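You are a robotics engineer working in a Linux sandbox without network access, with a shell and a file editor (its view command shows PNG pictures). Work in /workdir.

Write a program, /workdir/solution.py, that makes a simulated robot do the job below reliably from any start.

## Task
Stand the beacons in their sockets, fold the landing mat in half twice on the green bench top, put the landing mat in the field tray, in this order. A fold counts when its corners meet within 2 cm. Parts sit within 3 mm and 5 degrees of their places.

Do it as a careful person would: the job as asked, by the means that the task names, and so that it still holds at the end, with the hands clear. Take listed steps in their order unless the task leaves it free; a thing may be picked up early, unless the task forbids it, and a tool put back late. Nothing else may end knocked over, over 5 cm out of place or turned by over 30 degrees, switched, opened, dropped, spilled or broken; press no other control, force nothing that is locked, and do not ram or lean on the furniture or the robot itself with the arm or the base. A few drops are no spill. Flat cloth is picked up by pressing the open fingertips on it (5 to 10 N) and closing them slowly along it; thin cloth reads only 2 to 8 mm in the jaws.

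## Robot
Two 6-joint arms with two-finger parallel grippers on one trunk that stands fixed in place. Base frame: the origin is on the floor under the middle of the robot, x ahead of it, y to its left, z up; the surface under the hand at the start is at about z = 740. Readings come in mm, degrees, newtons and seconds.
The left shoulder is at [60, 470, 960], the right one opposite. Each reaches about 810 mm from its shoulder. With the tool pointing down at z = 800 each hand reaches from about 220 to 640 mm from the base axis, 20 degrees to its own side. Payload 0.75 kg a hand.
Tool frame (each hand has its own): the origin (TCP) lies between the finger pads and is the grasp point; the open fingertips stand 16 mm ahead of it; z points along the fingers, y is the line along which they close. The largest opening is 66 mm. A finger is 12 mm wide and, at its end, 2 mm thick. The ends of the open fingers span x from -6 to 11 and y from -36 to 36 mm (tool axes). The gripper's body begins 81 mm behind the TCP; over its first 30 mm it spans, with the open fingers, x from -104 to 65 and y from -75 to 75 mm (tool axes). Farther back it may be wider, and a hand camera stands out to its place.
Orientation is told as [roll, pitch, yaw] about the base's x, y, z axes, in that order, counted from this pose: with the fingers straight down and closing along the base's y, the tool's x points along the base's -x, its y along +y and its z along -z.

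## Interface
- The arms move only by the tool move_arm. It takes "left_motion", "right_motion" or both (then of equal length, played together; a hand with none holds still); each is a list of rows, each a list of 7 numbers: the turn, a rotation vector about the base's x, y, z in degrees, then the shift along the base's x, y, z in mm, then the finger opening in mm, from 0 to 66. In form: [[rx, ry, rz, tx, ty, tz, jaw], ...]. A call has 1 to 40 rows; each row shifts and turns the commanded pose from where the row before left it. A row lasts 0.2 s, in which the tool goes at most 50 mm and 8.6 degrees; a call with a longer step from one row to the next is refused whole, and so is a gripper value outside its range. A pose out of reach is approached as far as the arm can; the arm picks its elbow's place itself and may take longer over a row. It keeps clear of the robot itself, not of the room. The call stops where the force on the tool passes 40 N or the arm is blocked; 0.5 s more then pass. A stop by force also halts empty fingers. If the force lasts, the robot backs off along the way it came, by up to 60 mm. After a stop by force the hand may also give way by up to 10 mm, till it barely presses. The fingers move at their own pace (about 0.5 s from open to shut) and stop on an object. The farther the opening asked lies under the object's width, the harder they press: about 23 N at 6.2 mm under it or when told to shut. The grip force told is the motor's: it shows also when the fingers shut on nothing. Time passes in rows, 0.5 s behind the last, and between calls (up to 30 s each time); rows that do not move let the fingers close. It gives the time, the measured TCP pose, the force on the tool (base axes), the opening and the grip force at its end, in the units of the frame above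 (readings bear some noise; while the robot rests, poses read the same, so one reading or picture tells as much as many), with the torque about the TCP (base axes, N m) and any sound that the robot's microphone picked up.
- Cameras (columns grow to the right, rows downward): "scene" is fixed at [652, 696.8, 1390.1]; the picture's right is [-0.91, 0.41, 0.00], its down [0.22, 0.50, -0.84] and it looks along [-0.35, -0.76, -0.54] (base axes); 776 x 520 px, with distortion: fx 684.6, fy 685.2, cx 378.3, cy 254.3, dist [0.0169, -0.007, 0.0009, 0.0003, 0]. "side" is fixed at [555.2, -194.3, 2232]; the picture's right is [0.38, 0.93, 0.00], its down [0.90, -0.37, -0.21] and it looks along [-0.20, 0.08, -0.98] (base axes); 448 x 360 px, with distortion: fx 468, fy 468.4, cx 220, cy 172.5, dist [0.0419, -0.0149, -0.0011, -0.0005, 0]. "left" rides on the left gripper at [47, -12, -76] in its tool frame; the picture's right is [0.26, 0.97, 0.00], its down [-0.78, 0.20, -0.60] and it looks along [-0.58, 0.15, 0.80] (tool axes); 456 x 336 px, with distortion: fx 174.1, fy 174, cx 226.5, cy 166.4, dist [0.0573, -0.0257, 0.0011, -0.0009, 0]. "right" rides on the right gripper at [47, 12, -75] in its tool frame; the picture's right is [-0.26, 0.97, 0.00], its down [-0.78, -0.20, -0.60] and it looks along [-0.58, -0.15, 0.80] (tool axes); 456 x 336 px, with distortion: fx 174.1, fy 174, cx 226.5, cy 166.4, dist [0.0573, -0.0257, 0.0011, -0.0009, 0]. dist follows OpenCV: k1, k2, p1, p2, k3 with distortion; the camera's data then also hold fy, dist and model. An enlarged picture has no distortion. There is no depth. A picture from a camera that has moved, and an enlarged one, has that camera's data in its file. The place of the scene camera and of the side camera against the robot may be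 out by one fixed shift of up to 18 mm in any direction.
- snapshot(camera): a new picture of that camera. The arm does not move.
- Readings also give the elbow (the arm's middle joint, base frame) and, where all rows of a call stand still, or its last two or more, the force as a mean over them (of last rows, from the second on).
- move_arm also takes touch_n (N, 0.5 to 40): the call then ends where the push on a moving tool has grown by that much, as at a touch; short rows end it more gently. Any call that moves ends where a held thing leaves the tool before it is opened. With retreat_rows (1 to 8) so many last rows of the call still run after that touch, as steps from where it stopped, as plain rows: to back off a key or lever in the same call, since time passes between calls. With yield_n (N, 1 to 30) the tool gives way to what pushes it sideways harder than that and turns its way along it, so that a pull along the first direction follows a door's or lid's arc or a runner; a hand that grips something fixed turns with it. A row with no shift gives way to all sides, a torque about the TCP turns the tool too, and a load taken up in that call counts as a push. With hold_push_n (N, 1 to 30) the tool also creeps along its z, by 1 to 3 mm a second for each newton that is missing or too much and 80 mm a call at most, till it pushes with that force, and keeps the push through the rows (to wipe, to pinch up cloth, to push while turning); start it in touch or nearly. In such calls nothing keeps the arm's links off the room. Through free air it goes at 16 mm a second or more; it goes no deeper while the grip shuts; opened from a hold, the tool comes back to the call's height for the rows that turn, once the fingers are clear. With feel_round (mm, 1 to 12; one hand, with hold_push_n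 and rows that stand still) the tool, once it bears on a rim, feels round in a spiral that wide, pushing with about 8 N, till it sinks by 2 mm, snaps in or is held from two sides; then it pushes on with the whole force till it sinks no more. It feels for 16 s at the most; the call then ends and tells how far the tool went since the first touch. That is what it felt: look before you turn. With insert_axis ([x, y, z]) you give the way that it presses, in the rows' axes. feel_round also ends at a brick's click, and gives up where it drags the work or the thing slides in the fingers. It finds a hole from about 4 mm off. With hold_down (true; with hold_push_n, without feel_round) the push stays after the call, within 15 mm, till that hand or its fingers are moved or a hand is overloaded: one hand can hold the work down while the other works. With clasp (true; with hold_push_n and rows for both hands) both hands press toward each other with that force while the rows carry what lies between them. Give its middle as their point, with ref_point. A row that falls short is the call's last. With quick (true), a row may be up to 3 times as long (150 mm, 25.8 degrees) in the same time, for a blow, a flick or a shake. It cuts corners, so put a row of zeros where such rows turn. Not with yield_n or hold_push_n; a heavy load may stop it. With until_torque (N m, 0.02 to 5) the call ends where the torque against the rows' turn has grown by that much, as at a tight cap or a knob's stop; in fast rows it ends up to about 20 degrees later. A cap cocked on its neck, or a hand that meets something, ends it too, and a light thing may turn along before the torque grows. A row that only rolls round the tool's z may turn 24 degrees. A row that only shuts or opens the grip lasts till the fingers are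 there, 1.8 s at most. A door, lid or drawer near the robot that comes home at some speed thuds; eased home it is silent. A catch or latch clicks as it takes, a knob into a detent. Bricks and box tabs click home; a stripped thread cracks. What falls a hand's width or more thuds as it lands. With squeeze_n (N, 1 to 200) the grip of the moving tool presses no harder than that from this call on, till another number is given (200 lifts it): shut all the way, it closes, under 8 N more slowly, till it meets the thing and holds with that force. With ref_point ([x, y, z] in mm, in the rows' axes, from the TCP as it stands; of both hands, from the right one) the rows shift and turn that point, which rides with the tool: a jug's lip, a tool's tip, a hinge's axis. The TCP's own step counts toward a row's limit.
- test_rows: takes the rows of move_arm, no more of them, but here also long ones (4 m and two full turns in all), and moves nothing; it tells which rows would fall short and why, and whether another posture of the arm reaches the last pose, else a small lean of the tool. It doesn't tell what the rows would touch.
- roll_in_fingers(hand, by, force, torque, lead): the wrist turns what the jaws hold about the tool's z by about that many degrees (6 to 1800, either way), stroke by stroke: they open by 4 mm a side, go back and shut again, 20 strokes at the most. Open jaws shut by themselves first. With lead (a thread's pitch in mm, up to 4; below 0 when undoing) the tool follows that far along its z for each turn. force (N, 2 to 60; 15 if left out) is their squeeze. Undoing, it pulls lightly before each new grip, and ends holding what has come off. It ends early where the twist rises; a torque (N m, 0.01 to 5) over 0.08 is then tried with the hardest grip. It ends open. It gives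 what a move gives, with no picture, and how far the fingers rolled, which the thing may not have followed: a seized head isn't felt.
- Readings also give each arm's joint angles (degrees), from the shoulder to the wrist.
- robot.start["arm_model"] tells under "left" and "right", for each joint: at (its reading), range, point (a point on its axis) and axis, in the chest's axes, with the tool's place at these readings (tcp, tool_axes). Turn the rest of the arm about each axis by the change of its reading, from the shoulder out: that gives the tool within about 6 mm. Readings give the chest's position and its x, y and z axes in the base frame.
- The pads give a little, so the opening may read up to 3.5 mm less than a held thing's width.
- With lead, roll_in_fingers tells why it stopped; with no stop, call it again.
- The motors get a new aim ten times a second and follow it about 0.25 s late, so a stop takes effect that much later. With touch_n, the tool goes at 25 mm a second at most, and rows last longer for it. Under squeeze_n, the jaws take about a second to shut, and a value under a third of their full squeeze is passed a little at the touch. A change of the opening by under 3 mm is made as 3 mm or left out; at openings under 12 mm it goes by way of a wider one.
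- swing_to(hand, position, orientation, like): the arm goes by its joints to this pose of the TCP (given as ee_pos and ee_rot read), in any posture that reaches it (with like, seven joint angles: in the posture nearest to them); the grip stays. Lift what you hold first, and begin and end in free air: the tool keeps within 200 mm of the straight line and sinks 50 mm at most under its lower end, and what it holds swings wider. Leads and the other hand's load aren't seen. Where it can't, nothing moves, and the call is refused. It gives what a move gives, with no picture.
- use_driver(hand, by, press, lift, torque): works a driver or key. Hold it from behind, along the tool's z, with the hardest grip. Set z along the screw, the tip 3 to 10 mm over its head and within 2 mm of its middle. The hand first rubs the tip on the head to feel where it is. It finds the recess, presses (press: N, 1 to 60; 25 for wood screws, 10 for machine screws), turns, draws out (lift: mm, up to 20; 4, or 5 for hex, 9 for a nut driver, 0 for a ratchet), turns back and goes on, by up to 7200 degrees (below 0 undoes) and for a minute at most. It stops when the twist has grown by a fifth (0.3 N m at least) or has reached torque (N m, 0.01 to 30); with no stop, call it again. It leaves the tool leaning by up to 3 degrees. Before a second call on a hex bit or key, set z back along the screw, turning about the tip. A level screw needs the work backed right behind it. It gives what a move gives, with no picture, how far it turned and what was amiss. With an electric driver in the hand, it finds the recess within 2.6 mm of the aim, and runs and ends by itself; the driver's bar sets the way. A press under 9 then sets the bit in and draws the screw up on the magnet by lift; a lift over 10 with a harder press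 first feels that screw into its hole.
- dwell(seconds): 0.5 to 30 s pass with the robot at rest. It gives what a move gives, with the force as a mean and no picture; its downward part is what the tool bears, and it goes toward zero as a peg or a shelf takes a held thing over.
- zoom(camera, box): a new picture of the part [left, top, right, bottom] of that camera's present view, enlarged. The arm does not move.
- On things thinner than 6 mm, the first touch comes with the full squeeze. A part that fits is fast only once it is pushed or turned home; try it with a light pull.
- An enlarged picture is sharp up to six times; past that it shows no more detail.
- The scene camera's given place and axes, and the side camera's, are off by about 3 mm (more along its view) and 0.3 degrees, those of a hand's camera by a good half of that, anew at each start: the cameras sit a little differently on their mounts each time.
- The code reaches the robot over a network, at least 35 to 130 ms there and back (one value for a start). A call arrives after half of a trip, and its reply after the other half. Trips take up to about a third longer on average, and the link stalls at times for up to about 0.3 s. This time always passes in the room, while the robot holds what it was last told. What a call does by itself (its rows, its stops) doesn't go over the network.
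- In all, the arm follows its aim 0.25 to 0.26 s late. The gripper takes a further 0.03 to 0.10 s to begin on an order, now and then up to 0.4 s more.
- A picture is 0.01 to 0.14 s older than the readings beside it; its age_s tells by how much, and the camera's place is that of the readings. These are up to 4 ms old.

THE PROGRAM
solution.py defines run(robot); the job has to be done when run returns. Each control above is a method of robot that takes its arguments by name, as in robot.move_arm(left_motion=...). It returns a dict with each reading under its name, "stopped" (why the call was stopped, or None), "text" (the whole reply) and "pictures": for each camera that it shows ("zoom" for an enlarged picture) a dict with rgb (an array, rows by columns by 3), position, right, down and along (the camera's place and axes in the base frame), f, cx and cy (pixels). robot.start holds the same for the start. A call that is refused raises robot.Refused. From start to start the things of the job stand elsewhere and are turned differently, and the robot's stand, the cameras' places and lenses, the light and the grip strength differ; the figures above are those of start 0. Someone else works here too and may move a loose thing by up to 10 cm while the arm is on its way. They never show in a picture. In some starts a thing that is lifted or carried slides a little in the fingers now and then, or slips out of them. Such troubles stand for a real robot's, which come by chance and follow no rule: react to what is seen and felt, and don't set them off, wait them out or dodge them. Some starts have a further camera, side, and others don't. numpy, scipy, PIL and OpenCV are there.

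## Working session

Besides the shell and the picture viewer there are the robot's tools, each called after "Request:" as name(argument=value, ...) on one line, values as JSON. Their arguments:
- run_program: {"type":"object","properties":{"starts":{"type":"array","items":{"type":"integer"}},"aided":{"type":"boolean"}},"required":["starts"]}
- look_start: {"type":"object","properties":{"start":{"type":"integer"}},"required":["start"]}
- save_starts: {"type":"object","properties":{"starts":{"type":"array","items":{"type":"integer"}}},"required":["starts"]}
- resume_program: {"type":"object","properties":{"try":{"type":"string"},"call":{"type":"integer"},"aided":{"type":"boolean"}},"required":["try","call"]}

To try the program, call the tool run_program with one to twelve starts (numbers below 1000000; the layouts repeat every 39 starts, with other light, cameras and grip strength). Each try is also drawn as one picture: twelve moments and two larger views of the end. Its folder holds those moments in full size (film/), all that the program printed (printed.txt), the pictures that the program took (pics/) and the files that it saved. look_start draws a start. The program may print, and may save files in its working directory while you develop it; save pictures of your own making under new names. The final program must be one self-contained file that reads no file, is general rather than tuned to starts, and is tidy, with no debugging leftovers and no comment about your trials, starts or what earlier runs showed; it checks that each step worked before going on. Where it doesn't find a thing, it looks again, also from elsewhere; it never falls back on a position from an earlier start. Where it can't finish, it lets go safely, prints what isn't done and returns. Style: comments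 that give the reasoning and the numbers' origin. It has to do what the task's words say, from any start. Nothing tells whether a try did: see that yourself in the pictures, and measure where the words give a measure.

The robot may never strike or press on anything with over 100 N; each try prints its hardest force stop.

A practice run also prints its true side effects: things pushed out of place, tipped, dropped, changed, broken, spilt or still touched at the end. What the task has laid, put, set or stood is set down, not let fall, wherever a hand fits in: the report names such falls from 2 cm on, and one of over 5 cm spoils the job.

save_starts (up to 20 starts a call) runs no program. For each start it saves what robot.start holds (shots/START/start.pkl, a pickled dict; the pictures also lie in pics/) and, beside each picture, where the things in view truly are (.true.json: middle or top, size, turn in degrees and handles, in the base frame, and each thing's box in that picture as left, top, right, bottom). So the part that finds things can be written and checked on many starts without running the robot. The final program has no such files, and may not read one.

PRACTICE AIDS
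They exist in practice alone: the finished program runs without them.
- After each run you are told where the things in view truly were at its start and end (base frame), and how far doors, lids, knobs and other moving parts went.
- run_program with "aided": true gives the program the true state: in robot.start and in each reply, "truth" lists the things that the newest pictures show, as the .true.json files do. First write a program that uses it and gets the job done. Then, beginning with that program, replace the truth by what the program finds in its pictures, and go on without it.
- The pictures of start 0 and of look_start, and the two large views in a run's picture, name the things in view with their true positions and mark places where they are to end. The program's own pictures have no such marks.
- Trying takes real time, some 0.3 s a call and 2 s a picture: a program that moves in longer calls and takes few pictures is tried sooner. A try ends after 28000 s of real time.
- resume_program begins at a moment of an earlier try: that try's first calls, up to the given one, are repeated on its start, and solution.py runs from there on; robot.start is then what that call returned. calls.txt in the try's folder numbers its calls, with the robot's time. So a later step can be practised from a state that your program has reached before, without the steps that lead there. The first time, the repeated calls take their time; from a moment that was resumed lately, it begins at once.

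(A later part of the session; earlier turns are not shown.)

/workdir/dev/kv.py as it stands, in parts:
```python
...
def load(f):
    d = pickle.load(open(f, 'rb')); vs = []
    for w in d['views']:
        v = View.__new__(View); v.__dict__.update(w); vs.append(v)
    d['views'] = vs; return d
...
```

```bash
cd /workdir && cat src/10_geometry.py src/30_rig.py src/35_room.py src/25_mat.py
```

```text
import copy
import itertools
import re
from functools import cached_property
from typing import NamedTuple

import cv2
import numpy as np
from scipy.spatial.transform import Rotation

# Lengths are in mm, angles in degrees, forces in N; places are in the base frame.
BENCH = 740.0            # height of the bench top, from the task
TIP = 16.0               # the fingertips stand this far ahead of the TCP
WIDE = 66.0              # largest opening
UPPER_ARM, FOREARM, WRIST = 305.8, 300.0, 199.7   # link lengths, from the arm model
SHOULDER = {"left": np.array([60.0, 470.0, 960.0]), "right": np.array([60.0, -470.0, 960.0])}
STAND_FRONT, STAND_TOP = 173.0, 846.0             # the robot's own stand, triangulated in pictures
FINGERS_DOWN = np.diag([-1.0, 1.0, -1.0])         # tool axes at roll = pitch = yaw = 0
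UP = np.array([0.0, 0.0, 1.0])


class Pose(NamedTuple):
    """Place of a TCP and the tool's axes (as columns)."""
    p: np.ndarray
    R: np.ndarray

    def shifted(self, by):
        return Pose(self.p + by, self.R)


def unit(v):
    v = np.asarray(v, float)
    return v / max(np.linalg.norm(v), 1e-9)


def norm(v):
    return np.linalg.norm(v, axis=-1)


def at_height(xy, z):
    return np.array([xy[0], xy[1], z], float)


def way(angle):
    """Level unit vector (x, y) of a heading."""
    return np.array([np.cos(np.radians(angle)), np.sin(np.radians(angle))])


def heading_of(v):
    return float(np.degrees(np.arctan2(v[1], v[0])))


def wrap(angle):
    return (angle + 180.0) % 360.0 - 180.0


def left_of(v):
    """The (x, y) vector or vectors turned a quarter turn to the left."""
    return np.stack([-v[..., 1], v[..., 0]], -1)


def turn(vector):
    return Rotation.from_rotvec(vector, degrees=True).as_matrix()


def turn_vector(R):
    return Rotation.from_matrix(R).as_rotvec(degrees=True)


def tool_axes(heading, lean=0.0):
    """Fingers down, the hand camera looking toward `heading`, the fingertips leaning that way by
    `lean`. The lean is about the closing line, so both fingertips stay at one height."""
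    return Rotation.from_euler("yz", [-lean, heading], degrees=True).as_matrix() @ FINGERS_DOWN


def tips_at(point, R):
    """The pose that has the middle between the fingertips at `point`."""
    return Pose(np.asarray(point, float) - TIP * R[:, 2], R)


def reach_to_spare(side, pose):
    """How much farther out the wrist could go. Joint 2 ends with the upper arm 9 degrees above
    level, which shortens the reach for wrists below that line."""
    d = pose.p - WRIST * pose.R[:, 2] - SHOULDER[side]
    out = np.hypot(d[0], d[1])
    if d[2] > out * np.tan(np.radians(9.0)):
        return UPPER_ARM + FOREARM - np.hypot(out, d[2])
    elbow = UPPER_ARM * way(9.0)
    if out < elbow[0]:
        return FOREARM
    return FOREARM - np.hypot(out - elbow[0], d[2] - elbow[1])


def reaching(side, point, R, sideways=False):
    """The pose with the fingertips at `point` and the axes R, tipped away from the shoulder (or
    only along y) by as little as brings it well within reach."""
    axis = at_height(-left_of(unit((point - SHOULDER[side])[:2] * [not sideways, 1])), 0)
    poses = [tips_at(point, turn(tilt * axis) @ R) for tilt in range(0, 57, 4)]
    return next((pose for pose in poses if reach_to_spare(side, pose) > 20), poses[-1])


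# The hand's bulk as boxes in tool axes: finger rail, hand camera, the housing opposite it, wrist.
HAND_BOXES = np.array([[(-35, -76, -125), (30, 76, -81)], [(30, -32, -100), (66, 32, -60)],
                       [(-104, -28, -150), (-35, 28, -81)], [(-40, -45, -230), (40, 45, -125)]], float)
HAND = np.array([corner for low, high in HAND_BOXES for corner in itertools.product(*zip(low, high))])


def stand_clearance(pose):
    corners = pose.p + HAND @ pose.R.T
    return np.maximum(corners[:, 0] - STAND_FRONT, corners[:, 2] - STAND_TOP).min()


def gap_between(a, b):
    """The gap between two hands, from a grid of points in each to the boxes of the other."""
    grid = np.array(list(itertools.product(np.linspace(0, 1, 6), repeat=3)))
    body = np.vstack([low + (high - low) * grid for low, high in HAND_BOXES])

    def one_way(a, b):
        points = ((a.p + body @ a.R.T - b.p) @ b.R)[:, None]
        return norm(points - np.clip(points, HAND_BOXES[:, 0], HAND_BOXES[:, 1])).min()
    return min(one_way(a, b), one_way(b, a))


def elbow_of(side, pose):
    """The elbow's place (elbow up) for a pose."""
    d = pose.p - WRIST * pose.R[:, 2] - SHOULDER[side]
    out, far = np.hypot(d[0], d[1]), min(norm(d), UPPER_ARM + FOREARM - 1)
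    rise = np.arctan2(d[2], out) + np.arccos((UPPER_ARM**2 + far**2 - FOREARM**2) / (2 * UPPER_ARM * far))
    return SHOULDER[side] + UPPER_ARM * at_height(np.cos(rise) * d[:2] / out, np.sin(rise))


def arm_balls(side, pose):
    """Balls (x, y, z, radius) that cover an arm, to tell what it hides from a camera."""
    wrist, elbow = pose.p - WRIST * pose.R[:, 2], elbow_of(side, pose)
    balls = [(*(a + (b - a) * t), 55.0)
             for a, b in ((SHOULDER[side] - 110 * UP, SHOULDER[side]), (SHOULDER[side], elbow), (elbow, wrist))
             for t in np.linspace(0, 1, 8)]
    hand = [(0, 0, -170, 55), (0, 0, -120, 55), (0, 50, -100, 50), (0, -50, -100, 50), (-75, 0, -120, 55),
            (45, 0, -85, 32), (0, 35, -50, 42), (0, -35, -50, 42), (0, 25, -5, 30), (0, -25, -5, 30)]
    return np.array(balls + [(*(pose.p + pose.R @ ball[:3]), ball[3]) for ball in hand])


def hidden(eye, points, balls):
    """Which points an eye cannot see for the balls or for the robot's stand."""
    d = points - eye
    far = norm(d)
    d = d / far[:, None]
    out = np.zeros(len(points), bool)
    for *middle, radius in balls:
        to = np.array(middle) - eye
        along = d @ to
        out |= (along > 0) & (along < far + radius) & (to @ to - along**2 < radius**2)
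    if eye[2] > STAND_TOP:
        crossing = eye[0] + d[:, 0] * (STAND_TOP - eye[2]) / np.minimum(d[:, 2], -1e-6)
        out |= crossing < STAND_FRONT + 4
    return out


# ---------------------------------------------------------------- the robot

SIDES = ("left", "right")
OUTWARD = {"left": 1, "right": -1}
LOST = "the held thing left the tool"      # two reasons for which the robot ends a call
SHORT = "out of reach"


class Trouble(Exception):
    """A step did not work; the text says which."""


class Rig:
    """The arms and cameras. Poses given to it and taken from it are true poses in the frame of
    the main fixed camera; it keeps, for each hand, how far the readings lie from those."""

    def __init__(self, robot):
        self.robot = robot
        self.readings = robot.start
        pictures = robot.start["pictures"]
        if "scene" not in pictures: pictures = {n: robot.snapshot(camera=n)["pictures"][n] for n in ("side", "scene")}  #DEV
        if "clock" not in robot.start: self.readings = robot.dwell(seconds=0.5)  #DEV
        self.fixed = {name: View(pictures[name]) for name in ("side", "scene") if name in pictures}
        self.fixed_fits = {}
        self.jaw = dict.fromkeys(SIDES, WIDE)
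        self.error = {side: Pose(np.zeros(3), np.eye(3)) for side in SIDES}
        self.located = dict.fromkeys(SIDES, False)

    def read_pose(self, side):
        R = Rotation.from_euler("xyz", self.readings[side + "_ee_rot"], degrees=True).as_matrix() @ FINGERS_DOWN
        return Pose(np.array(self.readings[side + "_ee_pos"], float), R)

    def pose(self, side):
        read, error = self.read_pose(side), self.error[side]
        return Pose(read.p + error.p, error.R @ read.R)

    def tips(self, side):
        pose = self.pose(side)
        return pose.p + TIP * pose.R[:, 2]

    def opening(self, side):
        return self.readings[side + "_opening"]

    def play(self, rows, **options):
        """One call of move_arm with rows of (turn, shift, jaw) for each hand; returns why it ended early."""
        motions = {side + "_motion": [[*map(float, w), *map(float, d), float(jaw)] for w, d, jaw in some]
                   for side, some in rows.items()}
        self.readings = self.robot.move_arm(**motions, **options)
        for side, some in rows.items():
            self.jaw[side] = some[-1][2]
        log_move(self, rows, options)  #DEV
        return self.readings["stopped"] or next((why for why in (LOST, SHORT) if why in self.readings["text"]), None)

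    def follow(self, paths, step=40.0, jaws=None, **options):
        """Move the hands together through lists of poses, `step` mm a row at the most. Rows are
        reckoned from the measured pose, so the joints' lag does not pile up. A pose out of reach
        ends the robot's call; the path then goes on with the next one."""
        last = {side: self.pose(side) for side in paths}
        rows, legs_done = {side: [] for side in paths}, []
        jaws = {**self.jaw, **(jaws or {})}
        for number, goals in enumerate(zip(*paths.values()), 1):
            legs = {side: (turn_vector(goal.R @ last[side].R.T), goal.p - last[side].p)
                    for side, goal in zip(paths, goals)}
            count = int(max(max(norm(w) / 8.0, norm(d) / step) for w, d in legs.values())) + 1
            for side, (w, d) in legs.items():
                rows[side] += [(w / count, d / count, jaws[side])] * count
            legs_done += [number] * count
            last = dict(zip(paths, goals))
        for first in range(0, len(legs_done), 40):
            why = self.play({side: some[first:first + 40] for side, some in rows.items()}, **options)
            if why == SHORT:
                row = re.search(r"row (\d+)", self.readings["text"])
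                done = legs_done[min(first + (int(row.group(1)) if row else 40), len(legs_done)) - 1]
                return self.follow({side: path[done:] for side, path in paths.items()}, step, jaws, **options)
            if why:
                return why
        return None

    def go(self, goals, **options):
        return self.follow({side: [goal] for side, goal in goals.items()}, **options)

    def go_apart(self, goals, **options):
        """Both hands to new poses, well apart while they turn."""
        wide = {side: np.array([0.0, 90.0 * OUTWARD[side], 0.0]) for side in SIDES}
        return self.follow({side: [self.pose(side).shifted(wide[side]), goal.shifted(wide[side]), goal]
                            for side, goal in goals.items()}, step=48.0, **options)

    def settle(self, goals, within=1.5, degrees=0.5, tries=3):
        """Joint friction leaves the tool short of its aim; repeating the rest closes in on it."""
        for _ in range(tries):
            off = {side: goal for side, goal in goals.items()
                   if norm(goal.p - self.pose(side).p) > within
                   or norm(turn_vector(goal.R @ self.pose(side).R.T)) > degrees}
            if not off or self.go(off):
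                break

    def set_jaws(self, jaws, **options):
        return self.play({side: [(np.zeros(3), np.zeros(3), jaw)] for side, jaw in jaws.items()}, **options)

    def hold_still(self, sides, rows, **options):
        return self.play({side: [(np.zeros(3), np.zeros(3), self.jaw[side])] * rows for side in sides}, **options)

    def rise(self, sides, height, step=25.0):
        """Straight up until the fingertips are that high over the bench. After a press the command
        lies up to 30 mm under the tool, and a call ends when something comes off the fingers, so
        one move may not get there."""
        goals = {side: self.pose(side).shifted((BENCH + height - self.tips(side)[2]) * UP) for side in sides}
        for _ in range(4):
            low = {side: goal for side, goal in goals.items() if self.pose(side).p[2] < goal.p[2] - 3 - height / 8}
            if not low:
                break
            self.go(low, step=step)

    def lift(self, sides, by, step=25.0):
        self.rise(sides, min(self.tips(side)[2] for side in sides) - BENCH + by, step)

    def park(self, sides=SIDES):
        """Straight up, then out beside the shoulders, where the arms hide nothing on the bench."""
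        for _ in range(3):
            paths = {}
            for side in sides:
                now, out = self.pose(side), np.sign(SHOULDER[side][1])
                goal = Pose(np.array([235.0, 625.0 * out, 1050.0]), tool_axes(0))
                if norm(goal.p - now.p) > 40:
                    up = now.shifted(UP * max(0.0, 900.0 - now.p[2]))
                    via = Pose(np.array([340.0, 420.0 * out, 1030.0]), goal.R) if now.p[1] * out < 420 else goal
                    paths[side] = [up, via, goal]
            if paths:
                self.follow(paths, step=48.0)

    def balls(self, sides=SIDES):
        return np.vstack([arm_balls(side, self.pose(side)) for side in sides])

    def fixed_view(self, name, around=None):
        """A new picture from a fixed camera, enlarged on the points `around` if given."""
        if around is None:
            reply = self.robot.snapshot(camera=name)
            view = View(reply["pictures"][name], name)
        else:
            whole = self.fixed[name]
            uv = np.clip(whole.project(around), 0, whole.size)
            half = np.clip((np.ptp(uv, axis=0) / whole.size).max(), 1 / 6, 1) * whole.size / 2
            middle = np.clip((uv.min(0) + uv.max(0)) / 2, half, whole.size - half)
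            reply = self.robot.zoom(camera=name, box=[int(x) for x in (*(middle - half), *(middle + half))])
            view = View(reply["pictures"]["zoom"], name)
        log_truth(reply)  #DEV
        if name in self.fixed_fits:
            fit = self.fixed_fits[name]
            view.correct(turn(fit.turn), fit.shift, view.eye)
        view.blind = arm_shadow(view, self.balls())
        return view

    def hand_view(self, side, marks=None, load=None):
        """A new picture from a hand's camera, and the fit that places it among the marks. A good
        fit renews the hand's error: readings are off by up to 6 degrees and, with the fixed
        camera's own shift, 20 mm; from pose to pose that changes by about 1.5 degrees and 4 mm."""
        reply = self.robot.snapshot(camera=side)
        view = View(reply["pictures"][side], side)
        log_truth(reply)  #DEV
        read, error = self.read_pose(side), self.error[side]
        shadow = finger_shadow(view, read, self.opening(side))
        view.correct(error.R, error.p, read.p)
        view.blind = shadow | arm_shadow(view, self.balls([s for s in SIDES if s != side]))
        if marks is None:
            return view, None
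        if load is not None:
            view.blind |= shadow_of(view, load)
        pivot, doubt = read.p + error.p, (1.5, 4.0) if self.located[side] else (4.0, 10.0)
        fit = locate(view, marks, pivot, doubt)
        if fit.met.sum() < 0.6 * fit.in_sight.sum():     # perhaps caught on the wrong edges
            others = [locate(view, marks, pivot, doubt, first=first) for first in doubt[0] * np.r_[np.eye(3), -np.eye(3)]]
            fit = max([fit] + others, key=lambda f: f.met.sum())
        good = fit.met.sum() >= max(20, 0.3 * fit.in_sight.sum())
        if good:
            view.correct(turn(fit.turn), fit.shift, pivot)
            self.error[side] = Pose(error.p + fit.shift, turn(fit.turn) @ error.R)
            self.located[side] = True
        log_fit(self, side + ('' if good else '_BAD'), view, marks, fit)  #DEV
        return view, fit if good else None


# ---------------------------------------------------------------- what lies where

def box(low, high, z=BENCH):
    return np.array([(x, y, z) for x in (low[0], high[0]) for y in (low[1], high[1])], float)


class Room:
    """What the cameras last showed of the bench, the tray, the beacons and the mat."""

    def __init__(self, rig):
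        self.rig = rig
        self.main = next(iter(rig.fixed))
        self.bench = self.cloth = np.zeros((0, 7))
        self.tray, self.beacons = None, []

    @property
    def marks(self):
        return np.vstack([self.bench, self.cloth] + ([self.tray.marks()] if self.tray else []))

    def forget_mat(self):
        """Once the mat has been touched, its old edges would mislead the hands' cameras."""
        self.cloth = self.cloth[:0]

    def survey(self):
        rig = self.rig
        rig.park()
        whole = rig.fixed_view(self.main)
        self.bench = bench_marks(whole)
        self.cloth = edge_marks(whole, ORANGE, 9.0)
        for name in rig.fixed:
            if name != self.main:
                other = rig.fixed_view(name)
                rig.fixed_fits[name] = locate(other, self.marks, other.eye, (0.5, 15.0), (20, 12, 8, 5, 4))
                other.correct(turn(rig.fixed_fits[name].turn), rig.fixed_fits[name].shift, other.eye)  #DEV
                log_fit(rig, name, other, self.marks, rig.fixed_fits[name])  #DEV
        self.look_at_tray()

    def views_of(self, low, high, marks):
        """Pictures of a part of the bench, one after another for as long as more are asked for:
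        from the fixed cameras, then from the right hand held high over it."""
        for name in self.rig.fixed:
            yield self.rig.fixed_view(name, box(low, high))
        for y in (-480.0, -250.0):
            self.rig.go({"right": Pose(np.array([340.0, y, 1040.0]), tool_axes(0, -15))}, step=48.0)
            yield self.rig.hand_view("right", marks)[0]

    def look_at_tray(self):
        low, high = (150, -800), (600, -150)
        for view in self.views_of(low, high, np.vstack([self.bench, self.cloth])):
            tray = find_tray(view, low, high)
            if tray and view.name in self.rig.fixed:
                view = self.rig.fixed_view(view.name, box(tray.middle - 200, tray.middle + 160))
            tray = tray and fit_tray(view, tray)
            if tray:
                self.tray = tray
                say('tray', view.name, rnd(tray.origin, 1), rnd(heading_of(tray.ahead), 1))  #DEV
                return
        raise Trouble("the field tray was not found")

    def look_at_beacons(self):
        self.beacons = []
        for view in self.views_of((170, -800), (800, 100), self.marks):
            for foot in find_domes(view):
                if all(norm(foot - other) > 30 for other in self.beacons):
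                    fitted = fit_dome(view, foot + 4 * UP * self.tray.covers(foot), 0.5)
                    self.beacons.append(foot if fitted is None else fitted)
            if len(self.beacons) >= 3:
                break
        say('beacons', rnd(self.beacons))  #DEV

    def free_spot(self, near):
        """The place on bare bench, 55 mm from everything, that is nearest to `near`."""
        low, high = near - 200, near + 200
        plan = Plan([self.rig.fixed_view(name, box(low, high)) for name in self.rig.fixed], low, high)
        spots = np.argwhere(morph(plan.masks[GREEN] | ~plan.known, cv2.MORPH_ERODE, 55))[:, ::-1] + plan.low
        spots = spots[(spots[:, 0] > 280) & ~self.tray.covers(spots, 55)]
        return at_height(spots[norm(spots - near).argmin()] if len(spots) else near, BENCH)

    def look_at_mat(self, low=(150, -250), high=(800, 600)):
        views = [self.rig.fixed_view(name, box(low, high)) for name in self.rig.fixed]
        self.cloth = edge_marks(views[0], ORANGE, 9.0)
        mat = Mat(Plan(views, low, high))
        if mat.outline is not None: save_plan('mat', mat.plan, [mat.outline], [c.tip for c in mat.corners()]); say('mat', rnd([c.tip for c in mat.corners()]), 'area %.2f' % (mat.area / MAT**2), mat.whole)  #DEV
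        return mat


# ---------------------------------------------------------------- the mat in a plan

MAT = 360.0      # the mat's side and the width of its dark hem, measured in enlarged pictures
HEM = 8.0


class Corner(NamedTuple):
    """A corner of the mat's outline: its tip and the directions of its two edges. Seen from the
    tip, `port` is the edge on the left."""
    tip: np.ndarray
    port: np.ndarray
    starboard: np.ndarray

    @property
    def inward(self):
        return unit(self.port + self.starboard)


class Mat:
    """The mat's outline in a plan: the largest orange patch with its print and its hem."""

    def __init__(self, plan):
        self.plan = plan
        self.outline = None
        count, labels, stats, _ = cv2.connectedComponentsWithStats(
            morph(morph(plan.masks[ORANGE], cv2.MORPH_OPEN, 1), cv2.MORPH_CLOSE, 12).astype(np.uint8))
        if count < 2 or stats[1:, cv2.CC_STAT_AREA].max() < 2000:
            return
        cloth = labels == 1 + stats[1:, cv2.CC_STAT_AREA].argmax()
        # At a square corner the hem reaches 1.4 times its width beyond the orange.
        hem = morph(cloth, cv2.MORPH_DILATE, int(1.5 * HEM) + 2) & ~plan.masks[GREEN] & ~plan.masks[AMBER] & plan.known
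        rim = max(cv2.findContours(morph(cloth | hem, cv2.MORPH_OPEN, 1).astype(np.uint8), cv2.RETR_EXTERNAL,
                                   cv2.CHAIN_APPROX_NONE)[0], key=cv2.contourArea)
        if cv2.contourArea(rim, True) < 0:
            rim = rim[::-1]
        self.mask = cv2.fillPoly(np.zeros(cloth.shape, np.uint8), [rim], 1) > 0
        self.outline = rim[:, 0] + plan.low     # counterclockwise
        self.area = float(self.mask.sum())
        self.middle = np.argwhere(self.mask).mean(0)[::-1] + plan.low
        self.whole = not (morph(self.mask, cv2.MORPH_DILATE, 4) & ~plan.known).any()

    def corners(self):
        """The four corners of the largest quadrilateral in the outline, counterclockwise."""
        hull = np.sort(cv2.convexHull(self.outline.astype(np.float32), returnPoints=False)[:, 0])
        points = self.outline[hull]
        best, picked = -1.0, None
        for i in range(len(points)):
            for j in range(i + 2, len(points)):
                height = (points - points[i]) @ left_of(points[j] - points[i])
                if np.ptp(height) > best:
                    best, picked = np.ptp(height), (i, j, height.argmin(), height.argmax())
        return [self.corner_at(hull[k]) for k in sorted(picked)]

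    def corner_at(self, index):
        n = len(self.outline)
        tip = self.outline[index]
        edges = []
        for sense in (-1, 1):
            run = self.outline[(index + sense * np.arange(1, 70)) % n]
            run = run[(norm(run - tip) > 6) & (norm(run - tip) < 50)]
            edges.append(unit(run.mean(0) - tip) if len(run) else unit(self.middle - tip))
        return Corner(tip.astype(float), *edges)
```

```bash
cd /workdir && python3 - <<'E'
import pickle,cv2,numpy as np,glob
ims=[]
for s in (1,11,24,3):
    d=pickle.load(open(glob.glob(f'runs/037_start{s}/k*_BEFORE.pkl')[0],'rb'))
    im=d['views'][0]['rgb']; ims.append(cv2.resize(im[100:336,100:400][...,::-1],None,fx=2.4,fy=2.4,interpolation=cv2.INTER_CUBIC))
cv2.imwrite('view/b.png',np.vstack([np.hstack(ims[:2]),np.hstack(ims[2:])]))
E
python3 dev/kv.py 3 520 1 runs/037_start{1,11,24,3,7,16}/k*_F1.pkl; ls runs/037_start3/pics | head -100 | tr '\n' ' '
```

```text
000_left.json 000_left.png 000_right.json 000_right.png 000_scene.json 000_scene.png 000_side.json 000_side.png 002_side.json 002_side.png 003_scene.json 003_scene.png 004_zoom.json 004_zoom.png 005_zoom.json 005_zoom.png 006_zoom.json 006_zoom.png 007_zoom.json 007_zoom.png 008_zoom.json 008_zoom.png 010_right.json 010_right.png 015_right.json 015_right.png 019_right.json 019_right.png 024_right.json 024_right.png 030_right.json 030_right.png 035_right.json 035_right.png 038_right.json 038_right.png 040_right.json 040_right.png 046_right.json 046_right.png 051_zoom.json 051_zoom.png 052_zoom.json 052_zoom.png 053_zoom.json 053_zoom.png 056_right.json 056_right.png 059_right.json 059_right.png 061_right.json 061_right.png 068_right.json 068_right.png 072_right.json 072_right.png 075_right.json 075_right.png 078_right.json 078_right.png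 084_right.json 084_right.png 088_zoom.json 088_zoom.png 090_zoom.json 090_zoom.png 091_zoom.json 091_zoom.png 093_right.json 093_right.png 097_right.json 097_right.png 099_right.json 099_right.png 105_right.json 105_right.png 110_right.json 110_right.png 113_right.json 113_right.png 115_right.json 115_right.png 121_right.json 121_right.png 126_zoom.json 126_zoom.png 127_zoom.json 127_zoom.png 128_zoom.json 128_zoom.png 129_zoom.json 129_zoom.png 131_zoom.json 131_zoom.png 133_left.json 133_left.png 134_right.json 134_right.png 137_left.json 137_left.png 
```

View /workdir/view/b.png

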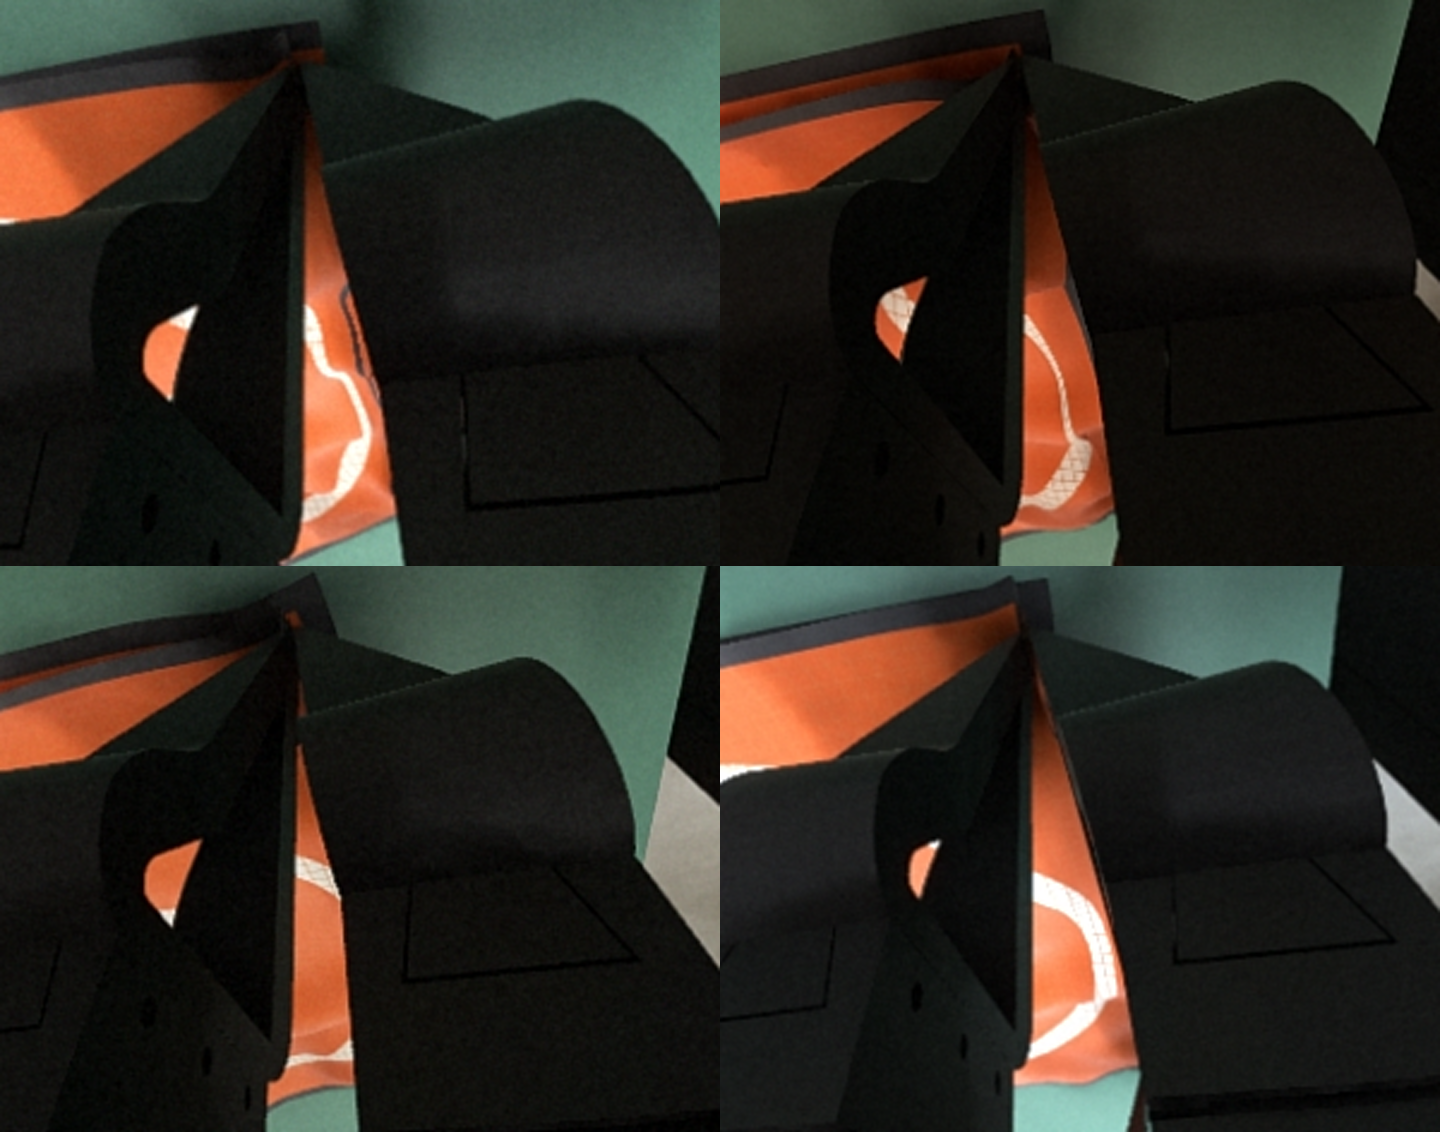

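View /workdir/view/a.png

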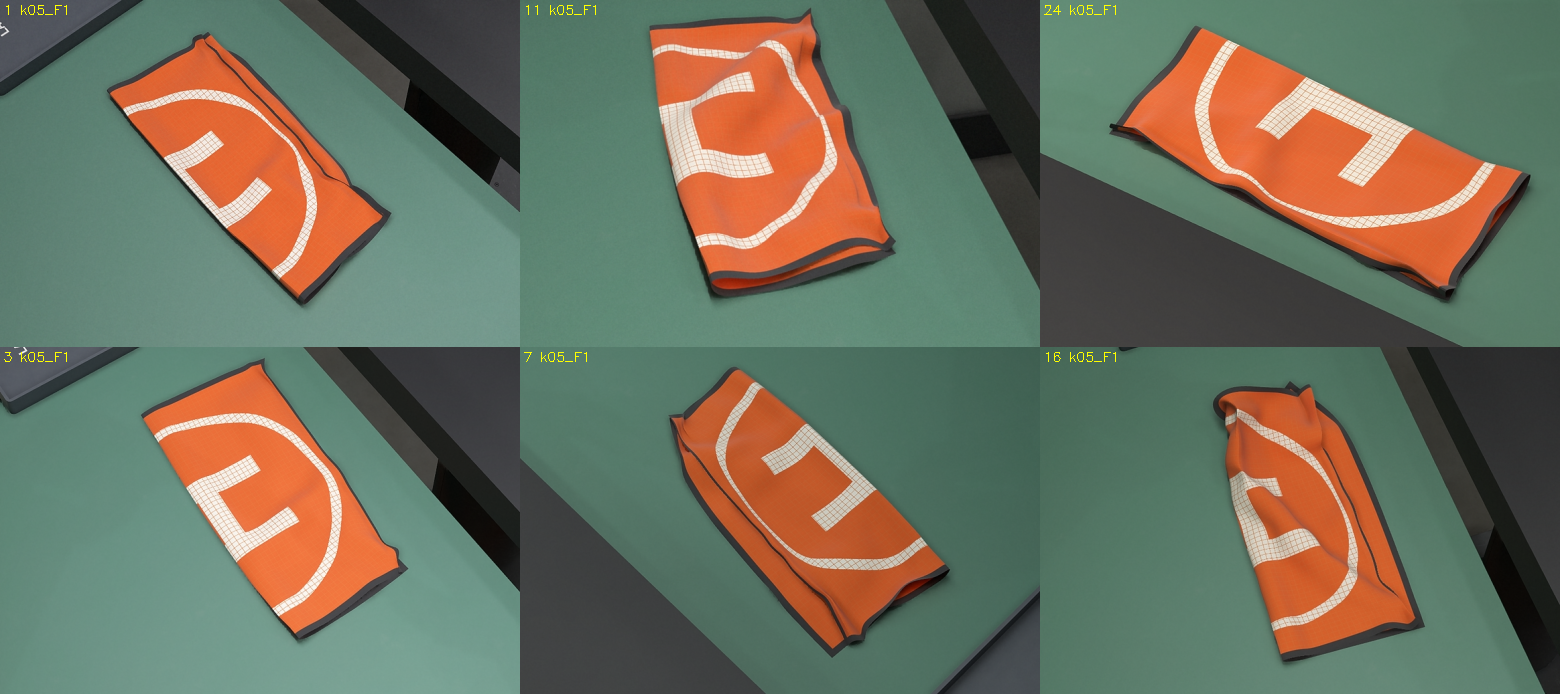

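```bash
cd /workdir && for d in runs/036_*; do echo "== $d"; grep -E "^(VAR|PINCH|FOLD1|  DOWN|  SHUT|BEFORE|WIPED|F2=|IN=|GAVE)" $d/log.txt | cut -c1-170; done
```

```text
== runs/036_start1
VAR tilt 40 open2 12 over 44
PINCH [('left', 1.5, 21.0, 15, [322, 208, 758]), ('right', 1.8, 21.3, 14, [356, -94, 759])]
BEFORE [[469, 230, 19], [463, -126, 9], [471, -120, 0], [478, 232, 8]] tips [[465, 222, 9], [463, -110, 9]] far 351 open 0.41
WIPED [[477, 232, 1], [491, -117, 7], [476, -119, 0], [477, 233, 0]] tips [[500, 221, 9], [501, -111, 7]] far 351 open 0.45
FOLD1 err [3, 0, 0] [14, 2, 11] open 0.45
  DOWN [[-1, 323, 0], [4, -24, 15], [-8, -27, 0], [-12, 323, 0]] tips [486, -92, 0] spread 350
  SHUT 1.8 [[4, 291, 0], [-2, -3, 17], [-14, -8, 0], [-5, 287, 0]] tips [485, -86, 1] spread 299
PINCH [('left', 2.1, 20.8, 4, [347, -89, 757]), ('right', 1.8, 20.9, -12, [484, -88, 758])]
BEFORE [[476, 119, 0], [489, 79, 62], [457, 76, 30], [471, 103, 0]] tips [[344, 101, 22], [476, 93, 42]] far 42 open 0.17
WIPED [[486, 99, 1], [493, 70, 34], [475, 75, 15], [479, 84, 0]] tips [[343, 61, 43], [474, 46, 43]] far 17 open 0.2
F2= [[-2, 5, 1], [24, 23, 7], [-13, -18, 15], [-9, -10, 0]] at [488, 94] spread 56 flat 55 open 0.21
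PINCH [('right', 1.8, 18.0, 2, [410, -28, 759])]
IN= [[-19, 22, 4], [-5, 33, 22], [15, -20, 27], [8, -35, 4]] at [443, -371] spread 72 flat 70 open 0.19
== runs/036_start11
VAR tilt 40 open2 20 over 60
PINCH [('left', 1.5, 18.8, 15, [305, 279, 760]), ('right', 1.7, 20.5, 17, [288, -26, 759])]
BEFORE [[474, 223, 21], [467, -104, 11], [479, -106, 0], [480, 226, 4]] tips [[472, 217, 11], [469, -90, 10]] far 331 open 0.47
WIPED [[477, 233, 3], [477, -105, 11], [479, -107, 0], [480, 228, 0]] tips [[503, 219, 6], [502, -92, 5]] far 334 open 0.48
FOLD1 err [-4, 5, 3] [-2, 2, 11] open 0.48
  DOWN [[5, 316, 3], [5, -21, 13], [10, -24, 0], [9, 309, 0]] tips [470, -81, 0] spread 340
  SHUT 2.1 [[4, 283, 3], [-4, 0, 11], [8, 0, 1], [7, 279, 0]] tips [470, -77, 1] spread 283
PINCH [('left', 2.1, 19.4, 3, [334, -95, 761]), ('right', 2.1, 19.4, -11, [470, -77, 760])]
BEFORE [[490, 108, 3], [471, 90, 63], [483, 100, 62], [493, 99, 0]] tips [[348, 100, 21], [486, 91, 62]] far 62 open 0.18
WIPED [[500, 63, 1], [490, 112, 13], [502, 96, 13], [503, 54, 0]] tips [[347, 62, 41], [474, 48, 60]] far 43 open 0.22
F2= [[2, -18, 1], [-8, 31, 13], [3, 14, 13], [3, -27, 0]] at [501, 77] spread 60 flat 59 open 0.22
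PINCH [('right', 2.1, 18.9, 1, [412, -36, 760])]
IN= [[1, -13, 5], [-15, 30, 17], [8, 9, 15], [7, -25, 4]] at [472, -412] spread 61 flat 59 open 0.21
== runs/036_start14
VAR tilt 0 open2 20 over 60
PINCH [('left', 1.6, 17.7, 16, [327, 217, 759]), ('right', 1.6, 17.2, 14, [296, -85, 759])]
BEFORE [[457, 235, 9], [458, -104, 7], [472, -112, 0], [470, 236, 0]] tips [[459, 224, 8], [457, -99, 7]] far 347 open 0.45
WIPED [[453, 237, 0], [490, -103, 9], [486, -112, 0], [467, 237, 0]] tips [[496, 222, 8], [491, -102, 7]] far 349 open 0.45
FOLD1 err [-15, 1, 0] [-5, 9, 7] open 0.45
  DOWN [[-23, 323, 0], [12, -17, 7], [18, -25, 0], [-10, 321, 0]] tips [472, -84, 0] spread 350
  SHUT 2.2 [[-37, 291, 0], [1, -1, 2], [12, 0, 1], [-22, 290, 0]] tips [471, -79, 1] spread 295
PINCH [('left', 2.2, 17.9, 3, [341, -88, 755]), ('right', 1.9, 17.5, -12, [471, -80, 759])]
BEFORE [[430, 87, 0], [441, 77, 10], [452, 77, 10], [440, 83, 0]] tips [[313, 71, 11], [441, 77, 12]] far 16 open 0.18
WIPED [[430, 51, 0], [443, 28, 12], [454, 27, 10], [440, 47, 0]] tips [[315, 37, 11], [439, 43, 10]] far 26 open 0.16
F2= [[-8, 15, 1], [-1, -10, 9], [10, -14, 6], [-2, 8, 0]] at [443, 35] spread 35 flat 34 open 0.17
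PINCH [('right', 1.9, 17.3, 0, [386, -60, 759])]
IN= [[-23, 6, 4], [-7, 24, 16], [26, -2, 4], [5, -27, 4]] at [451, -446] spread 54 flat 52 open 0.2
== runs/036_start16
VAR tilt 40 open2 12 over 60
PINCH [('left', 1.6, 19.5, 16, [273, 283, 760]), ('right', 1.8, 20.0, 15, [339, -7, 760])]
BEFORE [[440, 212, 17], [478, -140, 22], [499, -142, 0], [441, 212, 0]] tips [[442, 201, 9], [475, -125, 9]] far 358 open 0.4
WIPED [[461, 209, 0], [501, -131, 15], [499, -141, 0], [441, 211, 0]] tips [[478, 206, 9], [511, -123, 7]] far 356 open 0.41
FOLD1 err [20, -2, 0] [2, 10, 15] open 0.41
  DOWN [[-19, 328, 0], [16, -11, 18], [18, -21, 0], [-39, 330, 0]] tips [481, -119, 0] spread 356
  SHUT 47.8 [[-18, 325, 0], [17, -16, 17], [18, -25, 0], [-40, 328, 1]] tips [482, -117, 0] spread 358
PINCH [('left', 0.0, 25.7, -2, [354, -78, 757]), ('right', 1.9, 22.4, -12, [481, -114, 758])]
  DOWN [[133, 275, 0], [142, -22, 40], [144, -20, 26], [106, 278, 4]] tips [354, -94, 0] spread 304
  SHUT 36.5 [[133, 274, 0], [143, -23, 41], [144, -21, 27], [105, 277, 6]] tips [354, -93, -13] spread 304
PINCH [('left', 0.0, 6.7, -3, [355, -95, 762])]
  DOWN [[134, 278, 0], [145, -18, 45], [147, -16, 31], [105, 281, 6]] tips [352, -97, 0] spread 304
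  SHUT 0.0 [[133, 279, 0], [144, -17, 46], [146, -15, 32], [104, 282, 6]] tips [354, -98, -13] spread 304
PINCH [('left', 0.0, 19.1, -4, [354, -99, 760])]
GAVE UP the mat could not be pinched
== runs/036_start17
VAR tilt 0 open2 12 over 44
PINCH [('left', 1.8, 22.2, 15, [344, 254, 760]), ('right', 1.8, 21.8, 14, [326, -48, 760])]
BEFORE [[471, 229, 20], [462, -123, 8], [471, -119, 0], [481, 233, 0]] tips [[468, 221, 9], [458, -106, 9]] far 351 open 0.42
WIPED [[495, 228, 3], [472, -123, 9], [471, -119, 0], [480, 233, 0]] tips [[503, 219, 7], [494, -106, 8]] far 351 open 0.45
FOLD1 err [15, -5, 3] [1, -4, 9] open 0.45
  DOWN [[34, 323, 2], [5, -26, 11], [12, -23, 0], [20, 328, 0]] tips [459, -95, 0] spread 355
  SHUT 2.4 [[24, 297, 2], [15, -8, 7], [11, -2, 5], [11, 304, 0]] tips [459, -89, 0] spread 313
PINCH [('left', 1.8, 22.1, 6, [333, -88, 756]), ('right', 2.0, 21.5, -13, [461, -89, 761])]
BEFORE [[463, 93, 2], [476, 78, 17], [472, 83, 20], [448, 94, 0]] tips [[328, 98, 11], [452, 90, 12]] far 33 open 0.19
WIPED [[463, 60, 0], [470, 46, 1], [472, 51, 12], [451, 63, 0]] tips [[325, 63, 11], [448, 50, 2]] far 26 open 0.17
F2= [[-3, -11, 1], [9, 19, 17], [11, 1, 12], [-17, -9, 0]] at [468, 72] spread 41 flat 38 open 0.2
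PINCH [('right', 0.0, 13.2, 3, [389, -43, 763])]
PINCH [('right', 2.0, 22.3, 3, [387, -45, 759])]
IN= [[-24, -7, 5], [11, 22, 19], [23, -1, 7], [-11, -15, 4]] at [462, -421] spread 47 flat 47 open 0.18
== runs/036_start19
VAR tilt 0 open2 12 over 60
PINCH [('left', 1.8, 23.1, 15, [305, 216, 759]), ('right', 1.8, 22.3, 12, [344, -90, 759])]
BEFORE [[464, 240, 16], [463, -117, 10], [471, -111, 5], [472, 236, 0]] tips [[463, 227, 8], [461, -103, 10]] far 346 open 0.41
WIPED [[482, 237, 0], [468, -113, 9], [472, -110, 0], [472, 236, 0]] tips [[499, 226, 8], [493, -106, 6]] far 345 open 0.44
FOLD1 err [9, 2, 0] [-4, -3, 9] open 0.44
  DOWN [[16, 322, 0], [7, -27, 8], [13, -24, 0], [7, 321, 0]] tips [462, -85, 0] spread 349
  SHUT 1.8 [[8, 292, 5], [5, -4, 7], [11, -1, 1], [0, 291, 8]] tips [461, -80, 0] spread 296
PINCH [('left', 1.8, 23.1, 7, [340, -88, 756]), ('right', 1.8, 21.4, -13, [460, -82, 757])]
BEFORE [[481, 104, 0], [482, 87, 18], [488, 94, 18], [467, 99, 0]] tips [[355, 103, 12], [472, 98, 15]] far 28 open 0.18
WIPED [[479, 103, 0], [481, 69, 5], [490, 82, 5], [467, 99, 0]] tips [[353, 71, 10], [464, 65, 9]] far 29 open 0.18
F2= [[0, -3, 0], [1, 17, 22], [12, -8, 11], [-12, -7, 0]] at [480, 106] spread 35 flat 27 open 0.22
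PINCH [('right', 1.8, 22.9, 1, [408, -14, 760])]
IN= [[-43, 22, 4], [-17, 34, 23], [54, -35, 10], [7, -21, 4]] at [440, -396] spread 113 flat 113 open 0.2
== runs/036_start20
VAR tilt 0 open2 12 over 44
PINCH [('left', 1.5, 19.9, 12, [336, 250, 761]), ('right', 1.9, 19.7, 18, [317, -48, 758])]
BEFORE [[464, 230, 11], [454, -125, 16], [461, -124, 0], [473, 236, 3]] tips [[462, 224, 8], [456, -106, 8]] far 359 open 0.42
WIPED [[498, 225, 7], [470, -121, 11], [461, -123, 0], [474, 235, 2]] tips [[499, 224, 7], [494, -106, 7]] far 357 open 0.45
FOLD1 err [22, -10, 6] [9, 1, 11] open 0.45
  DOWN [[27, 321, 8], [11, -26, 0], [2, -26, 0], [4, 330, 2]] tips [461, -94, 0] spread 356
  SHUT 1.9 [[27, 291, 8], [16, 1, 4], [4, -7, 0], [4, 301, 2]] tips [461, -91, 0] spread 308
PINCH [('left', 1.9, 19.8, 5, [339, -93, 766]), ('right', 1.9, 20.8, -11, [461, -91, 760])]
BEFORE [[502, 114, 7], [497, 104, 20], [465, 59, 8], [470, 118, 1]] tips [[373, 121, 9], [494, 104, 35]] far 59 open 0.19
WIPED [[509, 84, 6], [513, 90, 14], [468, 29, 3], [476, 99, 0]] tips [[373, 85, 14], [484, 67, 17]] far 70 open 0.21
F2= [[17, 8, 4], [22, 14, 13], [-24, -46, 2], [-16, 24, 0]] at [492, 73] spread 76 flat 76 open 0.21
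PINCH [('right', 1.5, 19.5, 3, [414, -27, 759])]
IN= [[-26, 30, 8], [-25, 33, 14], [25, -44, 6], [26, -19, 4]] at [398, -417] spread 92 flat 92 open 0.19
== runs/036_start24
VAR tilt 40 open2 20 over 60
PINCH [('left', 1.6, 20.3, 14, [361, 260, 758]), ('right', 1.6, 20.5, 14, [282, -41, 755])]
BEFORE [[475, 233, 18], [460, -116, 9], [473, -117, 0], [487, 234, 0]] tips [[474, 225, 10], [460, -103, 9]] far 351 open 0.46
WIPED [[488, 231, 1], [495, -112, 7], [477, -117, 0], [486, 235, 0]] tips [[511, 222, 9], [497, -102, 8]] far 352 open 0.46
FOLD1 err [2, -3, 1] [3, 2, 11] open 0.45
  DOWN [[15, 318, 1], [8, -27, 12], [7, -27, 0], [13, 322, 0]] tips [472, -86, 0] spread 349
  SHUT 2.1 [[-3, 296, 1], [8, -4, 12], [5, -2, 0], [2, 299, 0]] tips [471, -80, 0] spread 303
PINCH [('left', 1.8, 20.1, 5, [342, -88, 756]), ('right', 2.1, 20.3, -12, [470, -81, 760])]
BEFORE [[475, 118, 1], [483, 79, 58], [480, 91, 58], [483, 109, 0]] tips [[350, 103, 15], [479, 93, 64]] far 60 open 0.19
WIPED [[478, 88, 0], [489, 113, 3], [490, 75, 6], [486, 79, 0]] tips [[347, 64, 36], [469, 52, 66]] far 8 open 0.21
F2= [[-7, -1, 0], [4, 25, 3], [3, -13, 6], [0, -10, 0]] at [490, 82] spread 38 flat 38 open 0.21
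PINCH [('right', 1.6, 19.7, 2, [415, -43, 761])]
IN= [[-18, 15, 4], [-26, 38, 7], [35, -37, 11], [8, -17, 4]] at [444, -390] spread 97 flat 97 open 0.19
== runs/036_start3
VAR tilt 40 open2 20 over 44
PINCH [('left', 1.6, 20.5, 13, [273, 204, 761]), ('right', 1.6, 19.6, 14, [356, -102, 758])]
BEFORE [[480, 244, 9], [454, -96, 28], [465, -101, 0], [488, 241, 0]] tips [[479, 233, 8], [456, -96, 9]] far 342 open 0.44
WIPED [[500, 241, 7], [475, -97, 0], [465, -102, 0], [488, 241, 0]] tips [[516, 229, 7], [492, -99, 8]] far 343 open 0.45
FOLD1 err [11, 0, 7] [10, 4, 0] open 0.45
  DOWN [[28, 317, 7], [15, -21, 2], [6, -24, 0], [21, 316, 0]] tips [462, -75, 0] spread 342
  SHUT 2.0 [[16, 286, 8], [14, -4, 0], [9, -2, 0], [11, 288, 0]] tips [462, -72, 0] spread 292
PINCH [('left', 2.0, 20.0, 5, [324, -71, 759]), ('right', 1.8, 20.2, -11, [461, -73, 757])]
BEFORE [[472, 120, 9], [502, 96, 41], [341, 19, 49], [463, 109, 0]] tips [[337, 116, 14], [473, 107, 44]] far 158 open 0.18
WIPED [[468, 120, 1], [505, 116, 14], [333, 16, 27], [463, 109, 0]] tips [[331, 76, 35], [460, 61, 42]] far 161 open 0.2
F2= [[26, 30, 1], [63, 26, 14], [-109, -74, 27], [21, 19, 0]] at [442, 90] spread 199 flat 199 open 0.2
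GAVE UP fold 2
== runs/036_start33
VAR tilt 0 open2 20 over 60
PINCH [('left', 1.7, 23.1, 15, [317, 309, 760]), ('right', 1.7, 23.2, 14, [274, 16, 759])]
BEFORE [[461, 232, 13], [459, -124, 33], [467, -123, 0], [468, 229, 2]] tips [[460, 218, 9], [459, -114, 9]] far 352 open 0.39
WIPED [[493, 217, 8], [499, -122, 4], [469, -123, 0], [468, 229, 1]] tips [[493, 220, 6], [496, -115, 7]] far 352 open 0.42
FOLD1 err [-11, -7, 2] [29, 0, 4] open 0.41
  DOWN [[-28, 329, 3], [17, -16, 4], [-11, -16, 0], [-17, 335, 0]] tips [483, -105, 0] spread 352
  SHUT 1.9 [[18, 293, 8], [3, -12, 0], [-14, -2, 1], [-26, 307, 4]] tips [483, -99, 0] spread 321
PINCH [('left', 1.2, 23.2, 8, [343, -95, 754]), ('right', 1.9, 23.5, -13, [485, -100, 759])]
BEFORE [[518, 114, 9], [508, 95, 31], [455, 41, 30], [465, 120, 3]] tips [[369, 122, 13], [505, 97, 43]] far 84 open 0.2
WIPED [[523, 107, 1], [519, 113, 15], [494, 91, 5], [459, 118, 5]] tips [[368, 90, 11], [498, 57, 19]] far 44 open 0.21
F2= [[25, 0, 2], [19, 6, 15], [-4, -17, 3], [-39, 11, 0]] at [498, 107] spread 65 flat 65 open 0.22
PINCH [('right', 1.9, 23.3, 1, [427, -23, 759])]
IN= [[5, 14, 4], [19, 5, 18], [4, -20, 12], [-27, 2, 5]] at [466, -398] spread 48 flat 46 open 0.19
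== runs/036_start6
VAR tilt 0 open2 20 over 44
PINCH [('left', 1.6, 18.4, 17, [294, 310, 760]), ('right', 1.9, 19.0, 15, [300, 11, 761])]
BEFORE [[460, 227, 16], [452, -119, 9], [461, -114, 0], [474, 232, 0]] tips [[460, 217, 8], [451, -102, 10]] far 346 open 0.4
WIPED [[492, 227, 0], [455, -118, 5], [461, -115, 0], [474, 231, 0]] tips [[492, 216, 7], [482, -104, 5]] far 346 open 0.44
FOLD1 err [19, -4, 0] [-6, -3, 5] open 0.44
  DOWN [[39, 318, 0], [6, -28, 4], [13, -25, 0], [22, 321, 0]] tips [449, -89, 0] spread 349
  SHUT 1.9 [[29, 288, 0], [6, -4, 8], [12, -3, 1], [13, 292, 0]] tips [450, -85, 0] spread 296
PINCH [('left', 1.6, 19.0, 5, [333, -84, 755]), ('right', 1.9, 18.9, -13, [450, -86, 761])]
BEFORE [[503, 98, 0], [499, 75, 30], [502, 81, 27], [480, 102, 0]] tips [[380, 103, 11], [493, 84, 26]] far 40 open 0.17
WIPED [[501, 65, 0], [501, 68, 9], [502, 52, 8], [480, 73, 0]] tips [[376, 70, 11], [480, 47, 11]] far 31 open 0.18
F2= [[5, -1, 0], [4, 4, 10], [6, -11, 6], [-16, 8, 0]] at [498, 67] spread 29 flat 28 open 0.19
PINCH [('right', 1.9, 18.8, 4, [416, -38, 762])]
IN= [[-12, 32, 4], [-8, 15, 14], [30, -37, 21], [-10, -10, 4]] at [467, -382] spread 83 flat 81 open 0.17
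== runs/036_start7
VAR tilt 40 open2 12 over 44
PINCH [('left', 1.6, 19.9, 16, [328, 282, 759]), ('right', 1.6, 20.2, 15, [330, -20, 756])]
BEFORE [[473, 227, 12], [467, -123, 11], [480, -121, 4], [482, 234, 0]] tips [[470, 216, 9], [466, -105, 10]] far 354 open 0.43
WIPED [[483, 227, 4], [465, -122, 7], [481, -121, 0], [482, 234, 0]] tips [[502, 215, 6], [502, -105, 8]] far 354 open 0.43
FOLD1 err [1, -7, 4] [-16, -1, 7] open 0.43
  DOWN [[19, 322, 3], [2, -26, 6], [19, -25, 0], [15, 329, 0]] tips [464, -94, 0] spread 355
  SHUT 2.1 [[26, 295, 4], [2, -3, 6], [18, -2, 5], [23, 303, 0]] tips [464, -89, 0] spread 307
PINCH [('left', 0.0, 12.6, 1, [340, -82, 758]), ('right', 2.1, 20.1, -12, [464, -93, 758])]
  DOWN [[154, 271, 4], [127, -22, 31], [143, -22, 29], [149, 279, 0]] tips [341, -70, 0] spread 303
  SHUT 0.0 [[155, 270, 4], [128, -23, 31], [144, -22, 30], [149, 278, 0]] tips [340, -69, 0] spread 303
PINCH [('left', 0.0, 25.3, 1, [340, -70, 761])]
  DOWN [[153, 264, 4], [128, -28, 35], [144, -27, 34], [147, 272, 0]] tips [341, -63, 0] spread 302
  SHUT 0.0 [[154, 266, 4], [128, -27, 35], [144, -26, 34], [147, 274, 0]] tips [341, -64, 0] spread 303
PINCH [('left', 0.0, 26.2, 2, [342, -62, 759])]
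GAVE UP the mat could not be pinched
```

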